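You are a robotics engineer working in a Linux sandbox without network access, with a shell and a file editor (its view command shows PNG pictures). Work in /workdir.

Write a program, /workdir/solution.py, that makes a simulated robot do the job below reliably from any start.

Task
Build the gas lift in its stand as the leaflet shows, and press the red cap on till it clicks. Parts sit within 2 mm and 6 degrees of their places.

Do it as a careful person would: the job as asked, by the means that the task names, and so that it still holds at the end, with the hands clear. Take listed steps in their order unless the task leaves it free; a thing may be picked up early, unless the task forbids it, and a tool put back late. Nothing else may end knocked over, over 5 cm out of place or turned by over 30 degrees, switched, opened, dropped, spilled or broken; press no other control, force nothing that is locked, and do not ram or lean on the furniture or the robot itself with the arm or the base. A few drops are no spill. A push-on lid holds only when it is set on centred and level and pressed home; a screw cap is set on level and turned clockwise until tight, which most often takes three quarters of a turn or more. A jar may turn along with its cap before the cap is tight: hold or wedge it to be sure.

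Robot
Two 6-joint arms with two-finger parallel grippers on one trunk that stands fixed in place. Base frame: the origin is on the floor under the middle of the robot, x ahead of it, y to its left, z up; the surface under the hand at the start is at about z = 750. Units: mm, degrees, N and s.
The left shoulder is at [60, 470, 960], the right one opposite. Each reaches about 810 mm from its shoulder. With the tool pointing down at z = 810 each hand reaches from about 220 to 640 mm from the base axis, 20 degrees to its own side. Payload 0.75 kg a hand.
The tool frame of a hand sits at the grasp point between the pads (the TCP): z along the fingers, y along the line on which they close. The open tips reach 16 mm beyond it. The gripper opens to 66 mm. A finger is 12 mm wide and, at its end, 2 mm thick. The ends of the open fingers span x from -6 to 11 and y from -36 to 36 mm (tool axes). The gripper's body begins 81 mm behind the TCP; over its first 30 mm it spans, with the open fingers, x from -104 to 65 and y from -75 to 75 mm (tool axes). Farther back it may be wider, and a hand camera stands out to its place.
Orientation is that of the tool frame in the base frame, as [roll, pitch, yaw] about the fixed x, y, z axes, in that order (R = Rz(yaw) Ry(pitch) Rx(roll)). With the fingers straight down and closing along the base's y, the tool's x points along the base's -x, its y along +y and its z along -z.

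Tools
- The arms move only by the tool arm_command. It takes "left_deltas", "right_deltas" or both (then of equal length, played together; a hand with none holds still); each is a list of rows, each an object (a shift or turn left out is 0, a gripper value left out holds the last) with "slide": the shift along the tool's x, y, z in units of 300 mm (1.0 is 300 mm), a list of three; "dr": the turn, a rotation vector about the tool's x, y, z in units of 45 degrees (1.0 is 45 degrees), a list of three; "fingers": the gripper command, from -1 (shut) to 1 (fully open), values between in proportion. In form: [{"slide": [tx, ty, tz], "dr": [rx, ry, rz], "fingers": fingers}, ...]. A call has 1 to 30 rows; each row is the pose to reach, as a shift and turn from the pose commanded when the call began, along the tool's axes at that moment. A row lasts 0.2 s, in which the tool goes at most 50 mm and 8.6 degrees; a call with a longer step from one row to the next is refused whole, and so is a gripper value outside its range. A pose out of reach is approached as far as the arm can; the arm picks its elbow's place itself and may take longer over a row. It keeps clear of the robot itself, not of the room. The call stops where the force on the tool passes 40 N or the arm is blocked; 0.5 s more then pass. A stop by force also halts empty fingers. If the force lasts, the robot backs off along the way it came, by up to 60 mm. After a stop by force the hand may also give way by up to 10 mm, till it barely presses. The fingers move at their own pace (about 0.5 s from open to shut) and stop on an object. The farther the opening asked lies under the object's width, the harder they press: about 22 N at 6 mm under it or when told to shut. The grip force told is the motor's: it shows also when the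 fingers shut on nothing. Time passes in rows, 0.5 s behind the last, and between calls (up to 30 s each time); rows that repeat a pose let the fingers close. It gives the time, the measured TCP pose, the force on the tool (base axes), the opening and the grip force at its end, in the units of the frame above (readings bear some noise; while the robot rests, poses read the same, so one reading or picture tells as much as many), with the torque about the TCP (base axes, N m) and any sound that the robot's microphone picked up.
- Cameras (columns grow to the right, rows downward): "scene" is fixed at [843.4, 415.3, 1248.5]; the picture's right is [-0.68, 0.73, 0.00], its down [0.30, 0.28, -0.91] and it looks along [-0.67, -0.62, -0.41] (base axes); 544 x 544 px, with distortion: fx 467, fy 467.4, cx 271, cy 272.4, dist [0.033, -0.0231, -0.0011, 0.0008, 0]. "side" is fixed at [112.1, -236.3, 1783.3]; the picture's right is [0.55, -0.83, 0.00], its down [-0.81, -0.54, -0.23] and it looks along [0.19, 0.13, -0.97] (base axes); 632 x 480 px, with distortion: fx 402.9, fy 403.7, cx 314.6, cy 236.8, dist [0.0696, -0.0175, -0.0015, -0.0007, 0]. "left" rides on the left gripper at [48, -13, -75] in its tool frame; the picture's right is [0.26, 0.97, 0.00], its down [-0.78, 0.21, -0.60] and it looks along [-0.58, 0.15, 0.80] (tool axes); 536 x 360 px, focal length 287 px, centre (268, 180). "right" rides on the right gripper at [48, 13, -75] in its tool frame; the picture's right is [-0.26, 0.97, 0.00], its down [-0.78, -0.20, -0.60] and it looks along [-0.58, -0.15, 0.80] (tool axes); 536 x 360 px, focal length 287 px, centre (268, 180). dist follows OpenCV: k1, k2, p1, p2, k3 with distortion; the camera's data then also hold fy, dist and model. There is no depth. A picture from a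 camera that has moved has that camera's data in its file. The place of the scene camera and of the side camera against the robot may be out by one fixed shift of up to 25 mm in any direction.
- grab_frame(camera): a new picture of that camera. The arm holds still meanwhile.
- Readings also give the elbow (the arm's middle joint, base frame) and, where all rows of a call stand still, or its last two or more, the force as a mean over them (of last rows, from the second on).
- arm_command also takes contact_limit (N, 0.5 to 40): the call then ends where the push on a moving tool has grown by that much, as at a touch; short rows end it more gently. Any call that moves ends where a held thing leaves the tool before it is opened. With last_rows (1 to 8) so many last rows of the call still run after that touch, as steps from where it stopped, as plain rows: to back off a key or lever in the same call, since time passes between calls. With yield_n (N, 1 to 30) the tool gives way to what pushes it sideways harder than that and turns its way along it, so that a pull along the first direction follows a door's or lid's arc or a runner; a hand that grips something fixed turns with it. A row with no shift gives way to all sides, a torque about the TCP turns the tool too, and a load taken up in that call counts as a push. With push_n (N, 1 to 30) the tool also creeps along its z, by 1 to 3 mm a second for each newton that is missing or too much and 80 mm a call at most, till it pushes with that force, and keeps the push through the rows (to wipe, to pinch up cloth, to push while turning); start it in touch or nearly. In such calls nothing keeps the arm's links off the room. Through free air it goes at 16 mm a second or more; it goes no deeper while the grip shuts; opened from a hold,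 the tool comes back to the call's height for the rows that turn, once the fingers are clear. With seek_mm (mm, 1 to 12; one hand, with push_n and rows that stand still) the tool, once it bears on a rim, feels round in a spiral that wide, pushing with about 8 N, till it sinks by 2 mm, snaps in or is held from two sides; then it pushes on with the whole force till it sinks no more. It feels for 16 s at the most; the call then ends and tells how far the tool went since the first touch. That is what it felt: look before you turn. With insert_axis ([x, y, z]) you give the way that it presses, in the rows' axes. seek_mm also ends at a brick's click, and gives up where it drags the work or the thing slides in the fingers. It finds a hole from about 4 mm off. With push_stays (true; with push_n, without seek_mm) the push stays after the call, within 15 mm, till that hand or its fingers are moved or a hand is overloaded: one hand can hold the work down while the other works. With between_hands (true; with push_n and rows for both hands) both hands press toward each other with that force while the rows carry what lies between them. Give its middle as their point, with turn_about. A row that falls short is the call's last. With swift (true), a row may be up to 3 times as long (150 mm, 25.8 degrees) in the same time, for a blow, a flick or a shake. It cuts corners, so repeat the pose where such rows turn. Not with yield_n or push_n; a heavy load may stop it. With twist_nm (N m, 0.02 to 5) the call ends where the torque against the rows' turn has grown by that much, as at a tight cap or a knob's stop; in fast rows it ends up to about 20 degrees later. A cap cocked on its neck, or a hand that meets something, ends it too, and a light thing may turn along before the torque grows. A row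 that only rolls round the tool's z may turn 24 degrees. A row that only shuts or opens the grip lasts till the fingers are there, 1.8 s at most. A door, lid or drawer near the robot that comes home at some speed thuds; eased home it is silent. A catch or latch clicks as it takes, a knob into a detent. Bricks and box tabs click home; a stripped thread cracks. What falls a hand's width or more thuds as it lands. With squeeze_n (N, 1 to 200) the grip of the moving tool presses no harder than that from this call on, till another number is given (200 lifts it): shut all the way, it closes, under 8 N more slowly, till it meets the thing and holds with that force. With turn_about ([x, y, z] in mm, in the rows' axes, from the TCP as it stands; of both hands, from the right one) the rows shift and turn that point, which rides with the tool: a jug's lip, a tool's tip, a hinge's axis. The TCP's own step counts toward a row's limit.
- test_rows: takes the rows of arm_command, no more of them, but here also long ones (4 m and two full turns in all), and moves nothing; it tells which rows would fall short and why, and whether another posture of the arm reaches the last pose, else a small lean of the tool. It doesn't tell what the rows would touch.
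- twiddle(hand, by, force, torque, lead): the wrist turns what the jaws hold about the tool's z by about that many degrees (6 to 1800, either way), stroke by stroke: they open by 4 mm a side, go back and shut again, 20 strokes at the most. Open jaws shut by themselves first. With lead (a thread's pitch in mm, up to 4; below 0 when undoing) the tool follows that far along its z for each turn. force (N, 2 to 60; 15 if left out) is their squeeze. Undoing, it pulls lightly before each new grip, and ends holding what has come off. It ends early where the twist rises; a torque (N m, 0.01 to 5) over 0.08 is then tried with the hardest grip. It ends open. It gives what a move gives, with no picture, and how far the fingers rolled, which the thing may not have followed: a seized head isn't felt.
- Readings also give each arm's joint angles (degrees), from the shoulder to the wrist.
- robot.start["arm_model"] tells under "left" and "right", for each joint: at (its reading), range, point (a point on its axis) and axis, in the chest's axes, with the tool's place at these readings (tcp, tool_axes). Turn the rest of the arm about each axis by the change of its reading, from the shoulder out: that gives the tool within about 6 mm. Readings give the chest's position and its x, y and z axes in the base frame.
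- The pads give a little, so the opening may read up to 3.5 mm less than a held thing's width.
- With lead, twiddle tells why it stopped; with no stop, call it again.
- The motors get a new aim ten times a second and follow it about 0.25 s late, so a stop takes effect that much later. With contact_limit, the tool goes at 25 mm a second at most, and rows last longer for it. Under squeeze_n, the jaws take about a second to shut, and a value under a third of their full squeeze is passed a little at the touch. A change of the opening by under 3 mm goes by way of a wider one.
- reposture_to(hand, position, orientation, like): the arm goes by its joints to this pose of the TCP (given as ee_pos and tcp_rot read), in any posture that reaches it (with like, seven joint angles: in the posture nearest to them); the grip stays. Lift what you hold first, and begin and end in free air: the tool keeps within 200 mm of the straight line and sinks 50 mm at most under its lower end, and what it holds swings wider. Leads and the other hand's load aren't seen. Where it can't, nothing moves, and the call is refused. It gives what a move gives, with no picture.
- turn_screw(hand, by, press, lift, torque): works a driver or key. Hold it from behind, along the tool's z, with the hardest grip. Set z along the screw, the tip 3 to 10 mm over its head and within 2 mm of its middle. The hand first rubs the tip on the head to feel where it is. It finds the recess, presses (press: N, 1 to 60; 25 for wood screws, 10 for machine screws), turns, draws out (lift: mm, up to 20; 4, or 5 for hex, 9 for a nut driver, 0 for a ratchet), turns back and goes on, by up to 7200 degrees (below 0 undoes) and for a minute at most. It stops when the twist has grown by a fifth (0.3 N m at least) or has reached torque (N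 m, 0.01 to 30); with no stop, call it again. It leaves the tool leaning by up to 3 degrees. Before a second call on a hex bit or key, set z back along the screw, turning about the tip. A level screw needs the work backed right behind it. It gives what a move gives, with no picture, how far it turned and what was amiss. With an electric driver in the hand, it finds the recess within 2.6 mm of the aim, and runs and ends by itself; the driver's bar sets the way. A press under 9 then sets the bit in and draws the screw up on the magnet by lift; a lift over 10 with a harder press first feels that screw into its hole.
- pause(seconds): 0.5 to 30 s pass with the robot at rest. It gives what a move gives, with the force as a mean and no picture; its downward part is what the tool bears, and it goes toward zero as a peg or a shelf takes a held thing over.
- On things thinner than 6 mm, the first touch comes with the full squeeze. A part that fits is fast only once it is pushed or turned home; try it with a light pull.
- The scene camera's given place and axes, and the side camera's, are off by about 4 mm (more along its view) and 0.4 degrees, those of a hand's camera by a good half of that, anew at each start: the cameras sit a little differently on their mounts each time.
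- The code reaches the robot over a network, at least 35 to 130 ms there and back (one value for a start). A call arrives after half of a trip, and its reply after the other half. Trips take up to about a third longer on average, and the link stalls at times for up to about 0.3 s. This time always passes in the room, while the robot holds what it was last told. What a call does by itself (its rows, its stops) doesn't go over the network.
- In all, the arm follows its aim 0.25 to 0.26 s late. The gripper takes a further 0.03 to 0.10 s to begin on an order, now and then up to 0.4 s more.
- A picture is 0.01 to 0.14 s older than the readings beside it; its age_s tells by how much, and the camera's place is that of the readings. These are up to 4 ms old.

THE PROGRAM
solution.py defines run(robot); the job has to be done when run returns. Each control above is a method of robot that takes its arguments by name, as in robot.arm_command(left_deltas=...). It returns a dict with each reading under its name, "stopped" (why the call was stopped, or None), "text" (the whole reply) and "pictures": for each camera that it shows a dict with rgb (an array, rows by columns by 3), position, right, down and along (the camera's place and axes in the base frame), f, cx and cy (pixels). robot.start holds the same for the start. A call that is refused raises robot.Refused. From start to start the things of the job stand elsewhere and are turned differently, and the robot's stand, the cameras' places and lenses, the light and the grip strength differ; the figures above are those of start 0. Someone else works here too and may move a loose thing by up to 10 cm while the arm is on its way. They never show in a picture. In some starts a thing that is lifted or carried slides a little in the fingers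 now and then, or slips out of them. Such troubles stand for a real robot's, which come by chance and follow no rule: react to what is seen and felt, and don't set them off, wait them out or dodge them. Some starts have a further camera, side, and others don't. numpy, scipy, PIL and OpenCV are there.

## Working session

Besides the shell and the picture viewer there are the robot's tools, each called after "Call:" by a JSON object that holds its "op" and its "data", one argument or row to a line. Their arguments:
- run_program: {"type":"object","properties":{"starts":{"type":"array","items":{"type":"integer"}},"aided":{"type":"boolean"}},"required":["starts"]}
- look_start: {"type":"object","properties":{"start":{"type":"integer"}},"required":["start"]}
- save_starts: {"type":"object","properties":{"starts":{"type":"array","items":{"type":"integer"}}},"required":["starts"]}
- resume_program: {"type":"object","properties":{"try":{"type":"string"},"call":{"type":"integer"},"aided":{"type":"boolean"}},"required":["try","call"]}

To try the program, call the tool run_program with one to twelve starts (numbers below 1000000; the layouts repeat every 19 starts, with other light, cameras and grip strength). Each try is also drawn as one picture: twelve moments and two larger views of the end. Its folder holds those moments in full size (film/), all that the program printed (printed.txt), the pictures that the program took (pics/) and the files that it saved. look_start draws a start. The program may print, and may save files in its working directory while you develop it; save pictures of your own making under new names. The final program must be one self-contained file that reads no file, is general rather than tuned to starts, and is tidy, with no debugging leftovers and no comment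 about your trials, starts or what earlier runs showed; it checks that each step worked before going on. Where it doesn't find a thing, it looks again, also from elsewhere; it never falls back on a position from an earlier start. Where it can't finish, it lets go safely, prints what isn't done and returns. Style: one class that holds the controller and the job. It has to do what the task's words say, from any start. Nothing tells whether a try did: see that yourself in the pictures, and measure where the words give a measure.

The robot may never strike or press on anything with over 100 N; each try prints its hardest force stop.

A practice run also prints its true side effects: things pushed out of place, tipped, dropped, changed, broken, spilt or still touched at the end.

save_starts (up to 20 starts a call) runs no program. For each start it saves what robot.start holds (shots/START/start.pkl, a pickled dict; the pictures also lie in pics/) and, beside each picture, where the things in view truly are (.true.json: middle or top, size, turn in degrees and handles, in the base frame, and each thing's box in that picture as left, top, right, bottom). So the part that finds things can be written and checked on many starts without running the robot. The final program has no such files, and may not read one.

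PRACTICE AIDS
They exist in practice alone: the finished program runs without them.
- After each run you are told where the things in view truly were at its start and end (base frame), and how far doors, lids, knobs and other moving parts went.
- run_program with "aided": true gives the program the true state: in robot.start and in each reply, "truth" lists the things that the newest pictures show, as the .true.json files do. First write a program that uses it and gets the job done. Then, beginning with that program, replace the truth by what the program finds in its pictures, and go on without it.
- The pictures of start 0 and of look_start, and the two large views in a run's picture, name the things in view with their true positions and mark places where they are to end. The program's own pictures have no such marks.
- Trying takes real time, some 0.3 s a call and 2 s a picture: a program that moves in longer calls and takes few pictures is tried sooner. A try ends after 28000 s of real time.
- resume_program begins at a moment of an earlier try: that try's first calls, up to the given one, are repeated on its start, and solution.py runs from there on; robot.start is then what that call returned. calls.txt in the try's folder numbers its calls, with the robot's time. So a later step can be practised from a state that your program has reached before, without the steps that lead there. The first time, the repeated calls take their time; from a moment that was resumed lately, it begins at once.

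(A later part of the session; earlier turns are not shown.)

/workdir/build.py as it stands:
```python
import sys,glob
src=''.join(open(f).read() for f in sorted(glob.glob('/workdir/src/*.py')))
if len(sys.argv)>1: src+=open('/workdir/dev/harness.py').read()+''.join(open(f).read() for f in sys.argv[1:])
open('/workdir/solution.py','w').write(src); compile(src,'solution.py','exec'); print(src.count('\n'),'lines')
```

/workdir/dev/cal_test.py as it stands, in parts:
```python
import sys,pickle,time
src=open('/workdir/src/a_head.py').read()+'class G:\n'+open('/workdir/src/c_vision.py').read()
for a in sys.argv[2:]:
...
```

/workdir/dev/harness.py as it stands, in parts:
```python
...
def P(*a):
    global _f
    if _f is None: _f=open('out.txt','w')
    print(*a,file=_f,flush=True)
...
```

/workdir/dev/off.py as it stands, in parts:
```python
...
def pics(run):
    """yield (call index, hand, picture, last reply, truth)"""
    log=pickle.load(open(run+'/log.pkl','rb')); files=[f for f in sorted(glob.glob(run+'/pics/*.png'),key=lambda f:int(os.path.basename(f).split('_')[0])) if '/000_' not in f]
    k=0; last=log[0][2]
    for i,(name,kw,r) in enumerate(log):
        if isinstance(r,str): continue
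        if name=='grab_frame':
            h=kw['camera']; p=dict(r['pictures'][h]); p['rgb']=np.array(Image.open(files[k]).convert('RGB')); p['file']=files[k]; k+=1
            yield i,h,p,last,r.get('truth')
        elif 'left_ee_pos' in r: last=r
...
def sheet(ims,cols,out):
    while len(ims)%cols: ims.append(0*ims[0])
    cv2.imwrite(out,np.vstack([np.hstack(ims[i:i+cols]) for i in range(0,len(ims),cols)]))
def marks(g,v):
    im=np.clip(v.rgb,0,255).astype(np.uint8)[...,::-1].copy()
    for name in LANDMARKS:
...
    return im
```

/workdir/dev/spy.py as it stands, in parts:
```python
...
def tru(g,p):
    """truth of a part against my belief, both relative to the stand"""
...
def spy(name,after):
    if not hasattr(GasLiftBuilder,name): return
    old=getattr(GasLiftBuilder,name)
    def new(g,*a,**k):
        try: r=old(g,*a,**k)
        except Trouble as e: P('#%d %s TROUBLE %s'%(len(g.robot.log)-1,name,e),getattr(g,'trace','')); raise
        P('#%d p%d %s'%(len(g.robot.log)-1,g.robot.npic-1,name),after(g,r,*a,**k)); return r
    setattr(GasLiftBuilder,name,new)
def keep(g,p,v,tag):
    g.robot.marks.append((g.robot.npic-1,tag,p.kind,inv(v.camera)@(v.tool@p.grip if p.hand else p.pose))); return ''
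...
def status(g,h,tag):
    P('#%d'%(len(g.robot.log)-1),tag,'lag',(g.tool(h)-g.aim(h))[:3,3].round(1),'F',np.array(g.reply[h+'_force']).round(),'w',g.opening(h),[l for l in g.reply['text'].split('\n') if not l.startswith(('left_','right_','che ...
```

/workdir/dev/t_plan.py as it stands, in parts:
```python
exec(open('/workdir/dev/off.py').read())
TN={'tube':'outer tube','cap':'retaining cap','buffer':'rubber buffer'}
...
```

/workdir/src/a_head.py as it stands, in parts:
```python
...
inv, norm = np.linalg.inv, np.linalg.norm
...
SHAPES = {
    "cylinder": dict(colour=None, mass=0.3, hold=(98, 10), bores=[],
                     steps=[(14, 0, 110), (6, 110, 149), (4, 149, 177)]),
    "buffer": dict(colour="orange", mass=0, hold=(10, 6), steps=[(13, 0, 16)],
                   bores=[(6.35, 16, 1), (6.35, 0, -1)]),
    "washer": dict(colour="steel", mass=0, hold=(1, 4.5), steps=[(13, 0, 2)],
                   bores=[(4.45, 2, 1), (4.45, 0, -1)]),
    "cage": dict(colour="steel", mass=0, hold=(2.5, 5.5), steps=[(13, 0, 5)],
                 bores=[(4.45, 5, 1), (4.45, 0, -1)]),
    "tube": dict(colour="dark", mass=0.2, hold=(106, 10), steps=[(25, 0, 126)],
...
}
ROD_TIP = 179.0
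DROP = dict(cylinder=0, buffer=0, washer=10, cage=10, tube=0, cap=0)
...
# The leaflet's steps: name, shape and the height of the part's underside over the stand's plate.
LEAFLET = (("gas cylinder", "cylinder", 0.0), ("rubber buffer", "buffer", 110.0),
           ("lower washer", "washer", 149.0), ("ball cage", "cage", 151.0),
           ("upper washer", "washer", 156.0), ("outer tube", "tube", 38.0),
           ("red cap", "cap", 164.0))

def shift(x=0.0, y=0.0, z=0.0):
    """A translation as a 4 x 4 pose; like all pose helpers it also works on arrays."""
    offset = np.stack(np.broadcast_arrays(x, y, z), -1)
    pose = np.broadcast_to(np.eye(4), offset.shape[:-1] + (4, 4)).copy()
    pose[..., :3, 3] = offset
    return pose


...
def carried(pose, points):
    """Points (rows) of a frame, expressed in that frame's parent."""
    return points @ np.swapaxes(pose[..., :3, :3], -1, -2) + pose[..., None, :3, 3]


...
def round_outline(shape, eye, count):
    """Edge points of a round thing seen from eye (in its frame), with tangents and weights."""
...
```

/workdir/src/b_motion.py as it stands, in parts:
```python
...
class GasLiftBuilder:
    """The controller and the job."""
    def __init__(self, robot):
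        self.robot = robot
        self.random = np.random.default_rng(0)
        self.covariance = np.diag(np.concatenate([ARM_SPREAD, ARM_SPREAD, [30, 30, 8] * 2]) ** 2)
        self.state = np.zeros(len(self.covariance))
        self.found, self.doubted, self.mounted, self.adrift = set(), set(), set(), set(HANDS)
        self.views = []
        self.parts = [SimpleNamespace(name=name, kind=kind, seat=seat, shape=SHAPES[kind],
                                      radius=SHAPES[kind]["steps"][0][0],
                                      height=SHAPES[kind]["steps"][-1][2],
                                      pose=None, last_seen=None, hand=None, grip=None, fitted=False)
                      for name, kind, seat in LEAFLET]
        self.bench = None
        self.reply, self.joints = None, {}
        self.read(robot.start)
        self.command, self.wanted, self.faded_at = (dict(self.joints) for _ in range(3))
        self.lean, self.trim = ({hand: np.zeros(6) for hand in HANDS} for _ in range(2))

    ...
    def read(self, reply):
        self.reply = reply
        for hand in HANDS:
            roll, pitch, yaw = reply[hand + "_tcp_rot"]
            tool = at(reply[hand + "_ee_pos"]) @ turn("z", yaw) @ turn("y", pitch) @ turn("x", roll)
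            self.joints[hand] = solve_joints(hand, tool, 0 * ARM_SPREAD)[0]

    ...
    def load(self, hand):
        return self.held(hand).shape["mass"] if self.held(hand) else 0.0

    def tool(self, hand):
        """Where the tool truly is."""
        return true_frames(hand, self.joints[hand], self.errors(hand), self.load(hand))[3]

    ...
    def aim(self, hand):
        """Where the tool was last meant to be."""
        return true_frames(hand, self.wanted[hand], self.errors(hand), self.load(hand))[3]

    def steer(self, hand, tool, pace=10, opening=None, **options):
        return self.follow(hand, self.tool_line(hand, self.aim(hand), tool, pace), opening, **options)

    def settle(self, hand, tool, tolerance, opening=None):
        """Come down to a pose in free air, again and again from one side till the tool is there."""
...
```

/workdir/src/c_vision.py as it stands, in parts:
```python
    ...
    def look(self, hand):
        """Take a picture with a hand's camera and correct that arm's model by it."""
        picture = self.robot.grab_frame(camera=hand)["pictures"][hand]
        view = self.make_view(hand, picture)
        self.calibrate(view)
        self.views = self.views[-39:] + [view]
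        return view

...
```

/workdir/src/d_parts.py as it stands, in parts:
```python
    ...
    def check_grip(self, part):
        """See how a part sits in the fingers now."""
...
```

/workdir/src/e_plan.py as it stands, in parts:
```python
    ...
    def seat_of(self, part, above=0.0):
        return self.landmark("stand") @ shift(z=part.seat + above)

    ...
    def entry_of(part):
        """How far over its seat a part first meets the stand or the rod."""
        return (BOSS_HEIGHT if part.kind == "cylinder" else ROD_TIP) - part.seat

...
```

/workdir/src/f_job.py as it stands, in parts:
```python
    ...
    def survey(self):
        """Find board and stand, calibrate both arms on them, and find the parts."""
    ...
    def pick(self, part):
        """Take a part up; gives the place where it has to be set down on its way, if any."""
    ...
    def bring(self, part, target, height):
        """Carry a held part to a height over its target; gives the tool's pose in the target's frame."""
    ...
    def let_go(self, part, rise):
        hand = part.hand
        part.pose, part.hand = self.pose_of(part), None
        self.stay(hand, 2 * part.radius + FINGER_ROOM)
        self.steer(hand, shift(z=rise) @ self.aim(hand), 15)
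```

```bash
cd /workdir && cat dev/off.py | head -60; cat > dev/show.py <<'E'
"""show.py RUN [pic indices]: overlays of fitted parts. env Z=zoom crop size, FULL=1, N=no overlay"""
exec(open('/workdir/dev/off.py').read())
run=sys.argv[1]; M=pickle.load(open(run+'/marks.pkl','rb')); want=[int(a) for a in sys.argv[2:]]
files=[f for f in sorted(glob.glob(run+'/pics/*.png'),key=lambda f:int(os.path.basename(f).split('_')[0])) if '/000_' not in f]; ims=[]
Z=int(os.environ.get('Z',0)); FULL=os.environ.get('FULL')
for k in want or sorted({m[0] for m in M}):
    im=cv2.imread(files[k]); im=(255*(im/255)**0.75).astype(np.uint8); px=[]; c=np.array([268,150.])
    for _,tag,kind,local in [m for m in M if m[0]==k]:
        pts,tan,w=round_outline(SHAPES[kind],inv(local)[:3,3],32); P=carried(local,pts[w>0])
        px+=list(287.2*P[:,:2]/np.maximum(P[:,2:],1)+(267.5,179.5)); c=np.clip(np.mean(px,0),0,(536,360))
    s=1; o=np.zeros(2)
    if Z:
        o=np.clip((c-Z/2).round(),0,np.array([536,360])-Z).astype(int); s=400/Z; im=cv2.resize(im[o[1]:o[1]+Z,o[0]:o[0]+Z],(400,400),interpolation=cv2.INTER_CUBIC)
    elif not FULL: o=np.array([118,0]); im=im[:300,118:418].copy()
    if not os.environ.get('N'):
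        for p in px: cv2.circle(im,tuple((((p-o+0.5)*s-0.5)*16).round().astype(int).tolist()),16,(0,255,0),-1,cv2.LINE_AA,4)
    cv2.putText(im,str(k),(3,14),0,0.5,(0,255,255),1); ims.append(im)
sheet(ims,min(len(ims),3 if FULL else 4 if Z else 5),'/workdir/my/a.png')
E
Z=130 python dev/show.py runs/012_start13 36 40 41 43 47 48 50 51
```

```text
"""offline: rebuild the builder's state from a run's log (views only)"""
import sys,glob,pickle,time,json,os,re
from PIL import Image
_src=''.join(open(f).read() for f in sorted(glob.glob('/workdir/src/*.py')))
for a in [a for a in sys.argv[1:] if '=>' in a]:
    o,n=a.split('=>'); assert o in _src,o; _src=_src.replace(o,n); sys.argv.remove(a)
exec(compile(_src,'/workdir/solution.py','exec'))
np.set_printoptions(suppress=True,precision=2,linewidth=200,legacy='1.25')
def pics(run):
    """yield (call index, hand, picture, last reply, truth)"""
    log=pickle.load(open(run+'/log.pkl','rb')); files=[f for f in sorted(glob.glob(run+'/pics/*.png'),key=lambda f:int(os.path.basename(f).split('_')[0])) if '/000_' not in f]
    k=0; last=log[0][2]
    for i,(name,kw,r) in enumerate(log):
        if isinstance(r,str): continue
        if name=='grab_frame':
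            h=kw['camera']; p=dict(r['pictures'][h]); p['rgb']=np.array(Image.open(files[k]).convert('RGB')); p['file']=files[k]; k+=1
            yield i,h,p,last,r.get('truth')
        elif 'left_ee_pos' in r: last=r
def truth_of(start):
    T={}
    for f in glob.glob(f'/workdir/shots/{start%19}/pics/*.true.json'):
        for t in json.load(open(f))['things']: T[t['name']]=t
    return T
def surveyed(run,n=20):
    log=pickle.load(open(run+'/log.pkl','rb'))
    g=GasLiftBuilder(SimpleNamespace(start=log[0][2])); g.rest=pics(run)
    for k,(i,h,p,r,t) in enumerate(g.rest):
        g.read(r); g.robot.grab_frame=lambda camera:{'pictures':{h:p}}; g.look(h).file=p['file']
        if k==11:
            for h in HANDS: g.calibrate_mount([v for v in g.views if v.hand==h])
            for name in LANDMARKS: g.find_landmark(name,g.views)
            prior=g.covariance
            for reach in (60,12):
                g.covariance=prior
                for v in g.views: g.place_view(v)
                g.update_filter(g.sightings(g.views,LANDMARKS),reach); g.parts[0].pose=g.landmark('board')@shift(*SOCKET)
        if k==n-1: break
    return g
def draw(g,part,view,pose,size=160,half=None):
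    local=inv(view.camera)@pose; pts,tan,w=round_outline(part.shape,inv(local)[:3,3],40); px=g.pixels(view,carried(local,pts))
    c=(px.max(0)+px.min(0))/2; half=half or (px.max(0)-px.min(0)).max()*0.65+4; s=size/2/half
    M=np.array([[s,0,size/2-s*c[0]],[0,s,size/2-s*c[1]]]); im=cv2.warpAffine(view.rgb,M,(size,size),flags=cv2.INTER_CUBIC)
    if part.kind=='tube': im=255*(np.clip(im,0,255)/255)**0.55
    im=np.clip(im,0,255).astype(np.uint8)[...,::-1].copy()
    for p in px[w>0]: cv2.circle(im,tuple(np.round(M@[*p,1]).astype(int).tolist()),0 if size<200 else 1,(0,255,0),-1)
    return im
def sheet(ims,cols,out):
    while len(ims)%cols: ims.append(0*ims[0])
    cv2.imwrite(out,np.vstack([np.hstack(ims[i:i+cols]) for i in range(0,len(ims),cols)]))
def marks(g,v):
    im=np.clip(v.rgb,0,255).astype(np.uint8)[...,::-1].copy()
    for name in LANDMARKS:
        L=inv(v.camera)@g.landmark(name); pts=plate_outline(LANDMARKS[name][1])[0][::2]
        for p in g.pixels(v,carried(L,pts)): cv2.circle(im,tuple(p.round().astype(int).tolist()),1,(0,255,0) if v.anchors else (0,0,255),-1)
    return im
```

View /workdir/my/a.png

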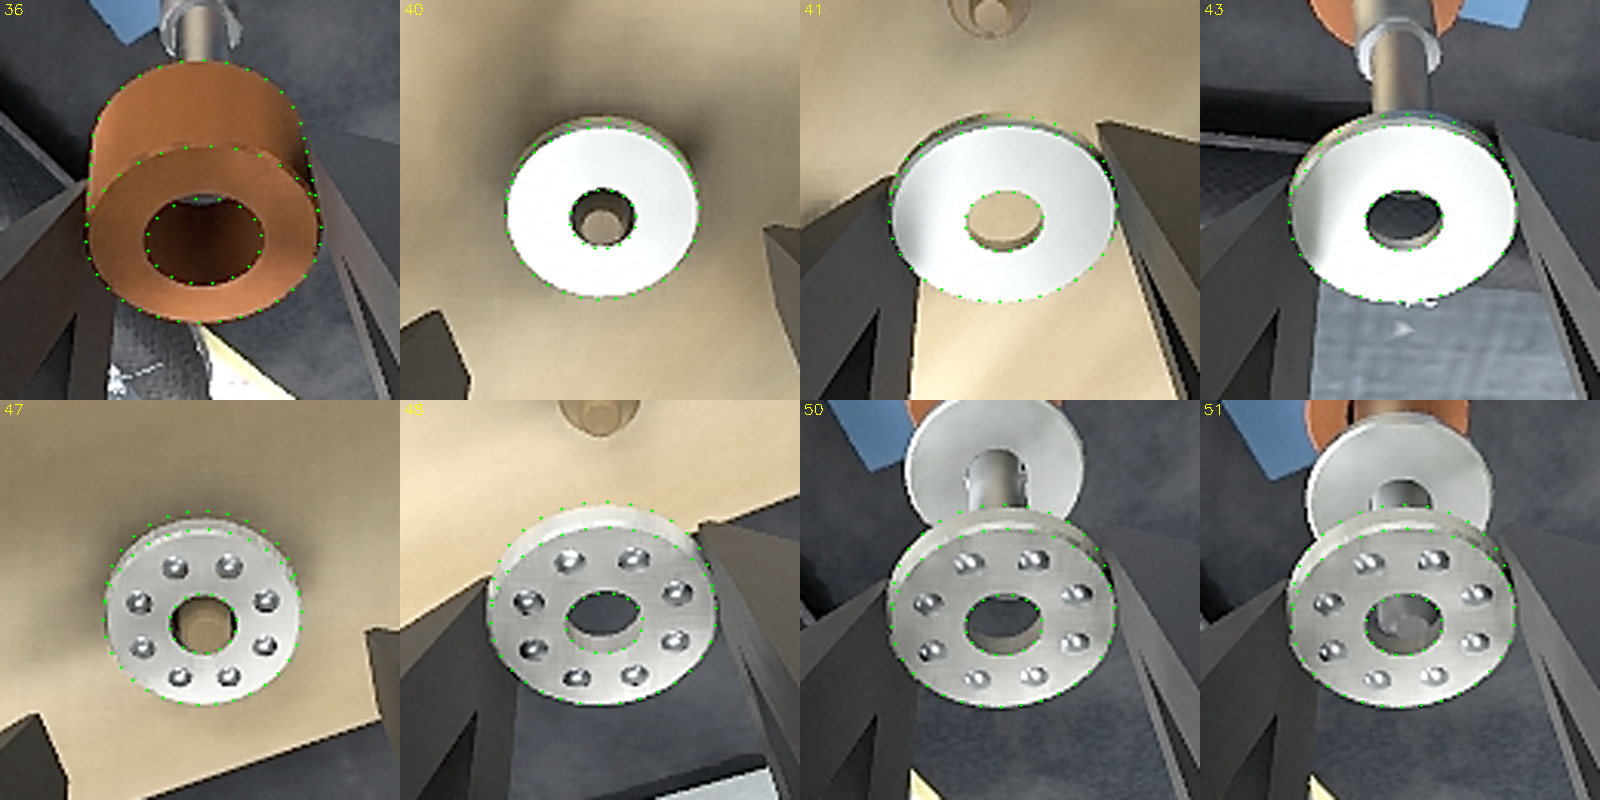

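```bash
cd /workdir && python - <<'E'
import json,glob,collections
S=collections.defaultdict(collections.Counter)
for f in glob.glob('shots/*/pics/*.true.json'):
    for t in json.load(open(f))['things']:
        if t['name'] in('ball cage','bearing washer','rubber buffer','retaining cap','outer tube','gas cylinder','gas lift stand'): S[t['name']][tuple(t['size'])]+=1
for k,v in S.items(): print(k,v.most_common(6))
import pickle
L=pickle.load(open('runs/012_start13/log.pkl','rb'))
for t in L[147][2]['truth']: print(t)
E
```

```text
gas lift stand [((130.0, 130.0, 42.0), 124)]
gas cylinder [((28.0, 28.0, 179.0), 124)]
rubber buffer [((26.0, 26.0, 16.0), 124)]
bearing washer [((26.0, 26.0, 2.0), 248)]
ball cage [((26.0, 26.0, 5.0), 124)]
outer tube [((50.0, 50.0, 126.0), 124)]
retaining cap [((22.0, 22.0, 19.0), 124)]
{'name': 'gas lift stand', 'centre': [363.0, -4.0, 771.0], 'size': [130.0, 130.0, 42.0], 'yaw': 174.0, 'tilt': 0, 'foot_top_z': [750.0, 792.0]}
{'name': 'gas cylinder', 'centre': [363.0, -4.0, 855.0], 'size': [28.0, 28.0, 179.0], 'yaw': -92.0, 'tilt': 0, 'foot_top_z': [766.0, 945.0]}
{'name': 'rubber buffer', 'centre': [364.0, -4.0, 884.0], 'size': [26.0, 26.0, 16.0], 'yaw': 99.0, 'tilt': 0, 'foot_top_z': [876.0, 892.0]}
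{'name': 'bearing washer', 'centre': [363.0, -4.0, 917.0], 'size': [26.0, 26.0, 2.0], 'yaw': -22.0, 'tilt': 0, 'foot_top_z': [916.0, 918.0]}
{'name': 'ball cage', 'centre': [362.0, -7.0, 955.0], 'size': [26.0, 26.0, 5.0], 'yaw': 175.0, 'tilt': 1, 'foot_top_z': [952.0, 958.0]}
{'name': 'bearing washer', 'centre': [294.0, -324.0, 771.0], 'size': [26.0, 26.0, 2.0], 'yaw': -89.0, 'tilt': 0, 'foot_top_z': [770.0, 772.0]}
{'name': 'outer tube', 'centre': [392.0, -193.0, 825.0], 'size': [50.0, 50.0, 126.0], 'yaw': 178.0, 'tilt': 0, 'foot_top_z': [762.0, 888.0]}
{'name': 'retaining cap', 'centre': [408.0, -260.0, 771.0], 'size': [22.0, 22.0, 19.0], 'yaw': -7.0, 'tilt': 0, 'foot_top_z': [762.0, 781.0]}
{'name': 'screw', 'centre': [536.0, 174.0, 821.0], 'size': [11.0, 11.0, 26.0], 'yaw': -90.0, 'tilt': 0, 'foot_top_z': [808.0, 834.0]}
{'name': 'gas lift parts board', 'centre': [337.0, -229.0, 766.0], 'size': [270.0, 160.0, 32.0], 'yaw': -89.0, 'tilt': 0, 'foot_top_z': [750.0, 782.0]}
{'name': 'gas lift leaflet', 'centre': [670.0, -60.0, 963.0], 'size': [420.0, 193.0, 265.0], 'yaw': -90.0, 'tilt': 0, 'foot_top_z': [830.0, 1095.0]}
{'name': 'chair seat', 'centre': [728.0, -18.0, 790.0], 'size': [473.0, 519.0, 80.0], 'yaw': -90.0, 'tilt': 0, 'foot_top_z': [750.0, 830.0]}
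{'name': 'cross-head screwdriver', 'centre': [566.0, 350.0, 764.0], 'size': [237.0, 33.0, 28.0], 'yaw': -95.0, 'tilt': 0, 'foot_top_z': [750.0, 778.0], 'handles': [[572.0, 423.0, 764.0]]}
```

```bash
cd /workdir && python - <<'E'
s=open('src/a_head.py').read()
s=s.replace("steps=[(14, 0, 110), (6, 110, 149), (4, 149, 177)]","steps=[(14, 0, 110), (6, 110, 150), (4, 150, 177)]")
s=s.replace('''steps=[(13, 0, 5)],
                 bores=[(4.45, 5, 1), (4.45, 0, -1)]),''','''steps=[(12.7, 0.9, 4.1)],
                 bores=[(4.45, 4.1, 1), (4.45, 0.9, -1)]),''')
s=s.replace("steps=[(13, 0, 2)]","steps=[(12.75, 0, 2)]").replace("steps=[(13, 0, 16)]","steps=[(12.75, 0, 16)]")
s=s.replace("ROD_TIP = 179.0","ROD_TIP = 183.0")
s=s.replace('''"cylinder", 0.0), ("rubber buffer", "buffer", 110.0)''','''"cylinder", 4.0), ("rubber buffer", "buffer", 114.0)''')
s=s.replace('"washer", 149.0)','"washer", 154.0)').replace('"cage", 151.0)','"cage", 156.0)').replace('''("upper washer", "washer", 156.0), ("outer tube", "tube", 38.0)''','''("upper washer", "washer", 161.0), ("outer tube", "tube", 42.0)''').replace('"cap", 164.0','"cap", 168.0')
open('src/a_head.py','w').write(s)
s=open('src/b_motion.py').read()
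s=s.replace('height=SHAPES[kind]["steps"][-1][2],','height=SHAPES[kind]["steps"][0][1] + SHAPES[kind]["steps"][-1][2],')
open('src/b_motion.py','w').write(s)
E
cat > dev/e13.py <<'E'
def main(rec):
    g=GasLiftBuilder(rec); g.survey()
    for p in g.parts:
        while True:
            rest=g.pick(p); h=p.hand; status(g,h,'lifted')
            if rest is None: break
            spin=g.bring(p,rest,40); g.check_grip(p); g.settle(h,shift(z=12)@rest@spin@inv(p.grip),1); g.steer(h,shift(z=-1)@rest@spin@inv(p.grip),3); status(g,h,'down'); g.let_go(p,50); p.pose=rest
        e=g.entry_of(p); spin=g.bring(p,g.seat_of(p,DROP[p.kind]),e+25-DROP[p.kind])
        T=lambda z:g.seat_of(p,z)@spin@inv(p.grip)
        for k in range(2):
            g.check_grip(p); g.settle(h,T(e+5),0.9)
        zs={'cylinder':[e-6,10,-2],'buffer':[e-8,45,33,15,0],'washer':[e-6,DROP['washer']],'cage':[e-6,10],'tube':[e-10,e-25,e-50,e-65,e-80,25,15,10,5,0,-5],'cap':[e-4,e-8,0]}[p.kind]
        for z in zs:
            g.steer(h,T(z),3); status(g,h,'z=%.0f'%z)
            if (g.tool(h)-g.aim(h))[2,3]>4.5 and p.kind!='cap':
                g.check_grip(p)
                if z>0: return
                break
        g.check_grip(p)
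        if p.kind=='cap':
            for z in(-6,-12,-18,-24,-30):
                g.steer(h,T(z),3); status(g,h,'z=%.0f'%z); t=g.reply['text']
                g.check_grip(p)
                if 'click' in t: break
            g.steer(h,T(0),3)
        g.let_go(p,max(183-p.seat-p.shape['hold'][0]+25,30)); p.fitted=True; v=g.look(h); P('released',tru(g,p)); p.pose=g.seat_of(p); keep(g,p,v,'s')
E
python - <<'E'
s=open('/workdir/dev/spy.py').read()
s=s.replace("if not l.startswith(('left_','right_','chest','time_s'))","if not l.startswith(('left_','right_','chest','time_s')) and 'joints allow' not in l")
open('/workdir/dev/spy.py','w').write(s)
E
python build.py dev/spy.py dev/e13.py
```

```text
1242 lines
```

Call:
{"op": "run_program", "data": {
  "starts": [13,1,2,12],
  "aided": true
}}

```text
start 13: the program ran to its end; ended at 269 s after 125 calls; force stops 0; side effects: gl race is still touched; gl race does not stay where it was left; picture: runs/013_start13/film.png
truly, at the start (base frame, mm): gas lift stand middle [363.0, -4.0, 771.0], turned 174.0 degrees; gas cylinder middle [376.0, -137.0, 851.0], turned -89.0 degrees; rubber buffer middle [251.0, -17.0, 758.0], turned 134.0 degrees; bearing washer middle [292.0, -193.0, 771.0], turned -89.0 degrees; ball cage middle [293.0, -258.0, 772.0], turned -89.0 degrees; bearing washer middle [294.0, -323.0, 771.0], turned -89.0 degrees; outer tube middle [393.0, -192.0, 825.0], turned 178.0 degrees; retaining cap middle [408.0, -259.0, 771.0], turned -7.0 degrees; gas lift parts board middle [337.0, -228.0, 766.0], turned -89.0 degrees; screw middle [536.0, 174.0, 821.0], turned -90.0 degrees; gas lift leaflet middle [670.0, -60.0, 963.0], turned -90.0 degrees; flat screwdriver middle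 [718.0, -292.0, 764.0], turned 6.0 degrees; tension knob middle [664.0, -489.0, 846.0], turned to 720.0 degrees (shut 0.0, open 2160.0); chair seat middle [728.0, -18.0, 790.0], turned -90.0 degrees; rocking housing middle [719.0, -485.0, 809.0], turned to -0.0 degrees (shut 0.0, open 12.0)
truly, at the end (base frame, mm): gas lift stand middle [363.0, -4.0, 771.0], turned 174.0 degrees; gas cylinder middle [364.0, -2.0, 856.0], turned -26.0 degrees; rubber buffer middle [365.0, -2.0, 884.0], turned 104.0 degrees; bearing washer middle [364.0, -3.0, 946.0], turned -16.0 degrees; ball cage middle [293.0, -260.0, 772.0], turned -89.0 degrees; bearing washer middle [294.0, -325.0, 771.0], turned -89.0 degrees; outer tube middle [392.0, -193.0, 825.0], turned 178.0 degrees; retaining cap middle [408.0, -260.0, 771.0], turned -6.0 degrees; screw middle [536.0, 174.0, 821.0], turned -90.0 degrees; gas lift parts board middle [337.0, -229.0, 766.0], turned -89.0 degrees; gas lift leaflet middle [670.0, -60.0, 963.0], turned -90.0 degrees; chair seat middle [728.0, -18.0, 790.0], turned -90.0 degrees; cross-head screwdriver middle [566.0, 350.0, 764.0], turned -95.0 degrees
truly, parts that move: tension knob turns from 0 (shut) to 2160 (open) degrees: 720 at the start, 720 to 720 on the way, 720 at the end; rocking housing turns from 0 (shut) to 12 (open) degrees: -0 at the start, -0 to -0 on the way, -0 at the end

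start 1: the program ran to its end; ended at 191 s after 79 calls; force stops 0; side effects: gl cylinder is still touched; picture: runs/013_start1/film.png
truly, at the start (base frame, mm): gas lift stand middle [431.0, 173.0, 771.0], turned 84.0 degrees; gas cylinder middle [440.0, -50.0, 851.0], turned -90.0 degrees; rubber buffer middle [319.0, 117.0, 758.0], turned -134.0 degrees; bearing washer middle [355.0, -105.0, 771.0], turned -90.0 degrees; ball cage middle [355.0, -170.0, 772.0], turned -90.0 degrees; bearing washer middle [355.0, -235.0, 771.0], turned -90.0 degrees; outer tube middle [356.0, -333.0, 813.0], turned 31.0 degrees; retaining cap middle [303.0, -16.0, 759.0], turned 43.0 degrees; gas lift parts board middle [400.0, -140.0, 766.0], turned -90.0 degrees; screw middle [586.0, 274.0, 821.0], turned -90.0 degrees; gas lift leaflet middle [720.0, 40.0, 963.0], turned -90.0 degrees
truly, at the end (base frame, mm): gas lift stand middle [431.0, 173.0, 771.0], turned 84.0 degrees; gas cylinder middle [434.0, 172.0, 882.0], turned -40.0 degrees; rubber buffer middle [319.0, 117.0, 758.0], turned -134.0 degrees; bearing washer middle [355.0, -105.0, 771.0], turned -90.0 degrees; ball cage middle [355.0, -170.0, 772.0], turned -90.0 degrees; bearing washer middle [355.0, -235.0, 771.0], turned -90.0 degrees; outer tube middle [356.0, -333.0, 813.0], turned 31.0 degrees; retaining cap middle [303.0, -16.0, 759.0], turned 43.0 degrees; screw middle [586.0, 274.0, 821.0], turned -90.0 degrees; gas lift leaflet middle [720.0, 40.0, 963.0], turned -90.0 degrees; gas lift parts board middle [400.0, -140.0, 766.0], turned -90.0 degrees; chair seat middle [778.0, 82.0, 790.0], turned -90.0 degrees; screw middle [690.0, 419.0, 769.0], turned -159.0 degrees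; screw middle [719.0, 428.0, 770.0], turned -86.0 degrees; screw middle [704.0, 448.0, 767.0], turned 120.0 degrees; cross-head screwdriver middle [616.0, 450.0, 764.0], turned -95.0 degrees
truly, parts that move: gas lift column slides from 0 (shut) to 100 (open) mm: 100 at the start, 100 to 100 on the way, 100 at the end; tension knob turns from 0 (shut) to 2160 (open) degrees: 720 at the start, 720 to 720 on the way, 720 at the end; rocking housing turns from 0 (shut) to 12 (open) degrees: -0 at the start, -0 to -0 on the way, -0 at the end

start 2: the program ran to its end; ended at 331 s after 164 calls; force stops 0; side effects: gl race is still touched; gl race does not stay where it was left; picture: runs/013_start2/film.png
truly, at the start (base frame, mm): gas lift stand middle [298.0, 247.0, 771.0], turned 36.0 degrees; gas cylinder middle [384.0, 74.0, 851.0], turned -95.0 degrees; rubber buffer middle [367.0, -41.0, 770.0], turned 46.0 degrees; bearing washer middle [295.0, 27.0, 771.0], turned -95.0 degrees; ball cage middle [289.0, -38.0, 772.0], turned -95.0 degrees; bearing washer middle [283.0, -103.0, 771.0], turned -95.0 degrees; outer tube middle [383.0, -130.0, 825.0], turned -104.0 degrees; retaining cap middle [379.0, -220.0, 759.0], turned -147.0 degrees; gas lift parts board middle [337.0, -12.0, 766.0], turned -95.0 degrees; screw middle [536.0, 374.0, 821.0], turned -90.0 degrees; gas lift leaflet middle [670.0, 140.0, 963.0], turned -90.0 degrees; screw middle [663.0, 367.0, 821.0], turned -90.0 degrees; flat screwdriver middle [718.0, -92.0, 764.0], turned 6.0 degrees; chair seat middle [728.0, 182.0, 790.0], turned -90.0 degrees; tension knob middle [664.0, -289.0, 846.0], turned to 720.0 degrees (shut 0.0, open 2160.0)
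truly, at the end (base frame, mm): gas lift stand middle [298.0, 247.0, 771.0], turned 36.0 degrees; gas cylinder middle [299.0, 245.0, 856.0], turned -104.0 degrees; rubber buffer middle [299.0, 244.0, 884.0], turned 85.0 degrees; bearing washer middle [300.0, 244.0, 917.0], turned -54.0 degrees; ball cage middle [300.0, 244.0, 921.0], turned -73.0 degrees; bearing washer middle [297.0, 246.0, 946.0], turned -69.0 degrees; outer tube middle [381.0, -127.0, 825.0], turned -104.0 degrees; retaining cap middle [379.0, -220.0, 759.0], turned -147.0 degrees; screw middle [536.0, 374.0, 821.0], turned -90.0 degrees; gas lift parts board middle [334.0, -9.0, 766.0], turned -95.0 degrees; gas lift leaflet middle [670.0, 140.0, 963.0], turned -90.0 degrees; screw middle [663.0, 367.0, 821.0], turned -90.0 degrees; gas lift column middle [746.0, -284.0, 1078.0], slid to 100.0 (shut 0.0, open 100.0)
truly, parts that move: tension knob turns from 0 (shut) to 2160 (open) degrees: 720 at the start, 720 to 720 on the way, 720 at the end; gas lift column slides from 0 (shut) to 100 (open) mm: 100 at the start, 100 to 100 on the way, 100 at the end; rocking housing turns from 0 (shut) to 12 (open) degrees: -0 at the start, -0 to -0 on the way, -0 at the end; height lever turns from 0 (shut) to 10 (open) degrees: -0 at the start, -0 to -0 on the way, -0 at the end

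start 12: the program ran to its end; ended at 465 s after 223 calls; force stops 0; side effects: gl tube is still touched; picture: runs/013_start12/film.png
truly, at the start (base frame, mm): gas lift stand middle [441.0, 235.0, 771.0], turned -134.0 degrees; gas cylinder middle [490.0, 50.0, 851.0], turned -90.0 degrees; rubber buffer middle [344.0, -33.0, 758.0], turned -61.0 degrees; bearing washer middle [405.0, -5.0, 771.0], turned -90.0 degrees; ball cage middle [405.0, -70.0, 772.0], turned -90.0 degrees; bearing washer middle [405.0, -135.0, 771.0], turned -90.0 degrees; outer tube middle [484.0, -231.0, 813.0], turned -142.0 degrees; retaining cap middle [354.0, -131.0, 759.0], turned -42.0 degrees; gas lift parts board middle [450.0, -40.0, 766.0], turned -90.0 degrees
truly, at the end (base frame, mm): gas lift stand middle [441.0, 235.0, 771.0], turned -134.0 degrees; gas cylinder middle [442.0, 235.0, 855.0], turned -54.0 degrees; rubber buffer middle [441.0, 234.0, 884.0], turned -55.0 degrees; bearing washer middle [442.0, 235.0, 917.0], turned -58.0 degrees; ball cage middle [442.0, 235.0, 921.0], turned -64.0 degrees; bearing washer middle [442.0, 235.0, 925.0], turned -49.0 degrees; outer tube middle [220.0, -10.0, 795.0], turned -102.0 degrees; retaining cap middle [354.0, -131.0, 759.0], turned -42.0 degrees; gas lift parts board middle [448.0, -40.0, 766.0], turned -90.0 degrees
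truly, parts that move: tension knob turns from 0 (shut) to 2160 (open) degrees: 720 at the start, 720 to 720 on the way, 720 at the end; gas lift column slides from 0 (shut) to 100 (open) mm: 100 at the start, 100 to 100 on the way, 100 at the end; rocking housing turns from 0 (shut) to 12 (open) degrees: -0 at the start, -0 to -0 on the way, -0 at the end; height lever turns from 0 (shut) to 10 (open) degrees: -0 at the start, -0 to -0 on the way, -0 at the end
Traceback (most recent call last):
  File "solution.py", line 1187, in run
    try: main(rec)
         ~~~~^^^^^
  File "solution.py", line 1221, in main
    rest=g.pick(p); h=p.hand; status(g,h,'lifted')
  File "solution.py", line 1127, in pick
    self.confirm(part, self.look(hand))
    ~~~~~~~~~~~~^^^^^^^^^^^^^^^^^^^^^^^
  File "solution.py", line 1205, in new
    try: r=old(g,*a,**k)
           ~~~^^^^^^^^^^
  File "solution.py", line 991, in confirm
    raise Trouble(f"the {part.name} isn't where it was")
<run_path>.Trouble: the outer tube isn't where it was
```

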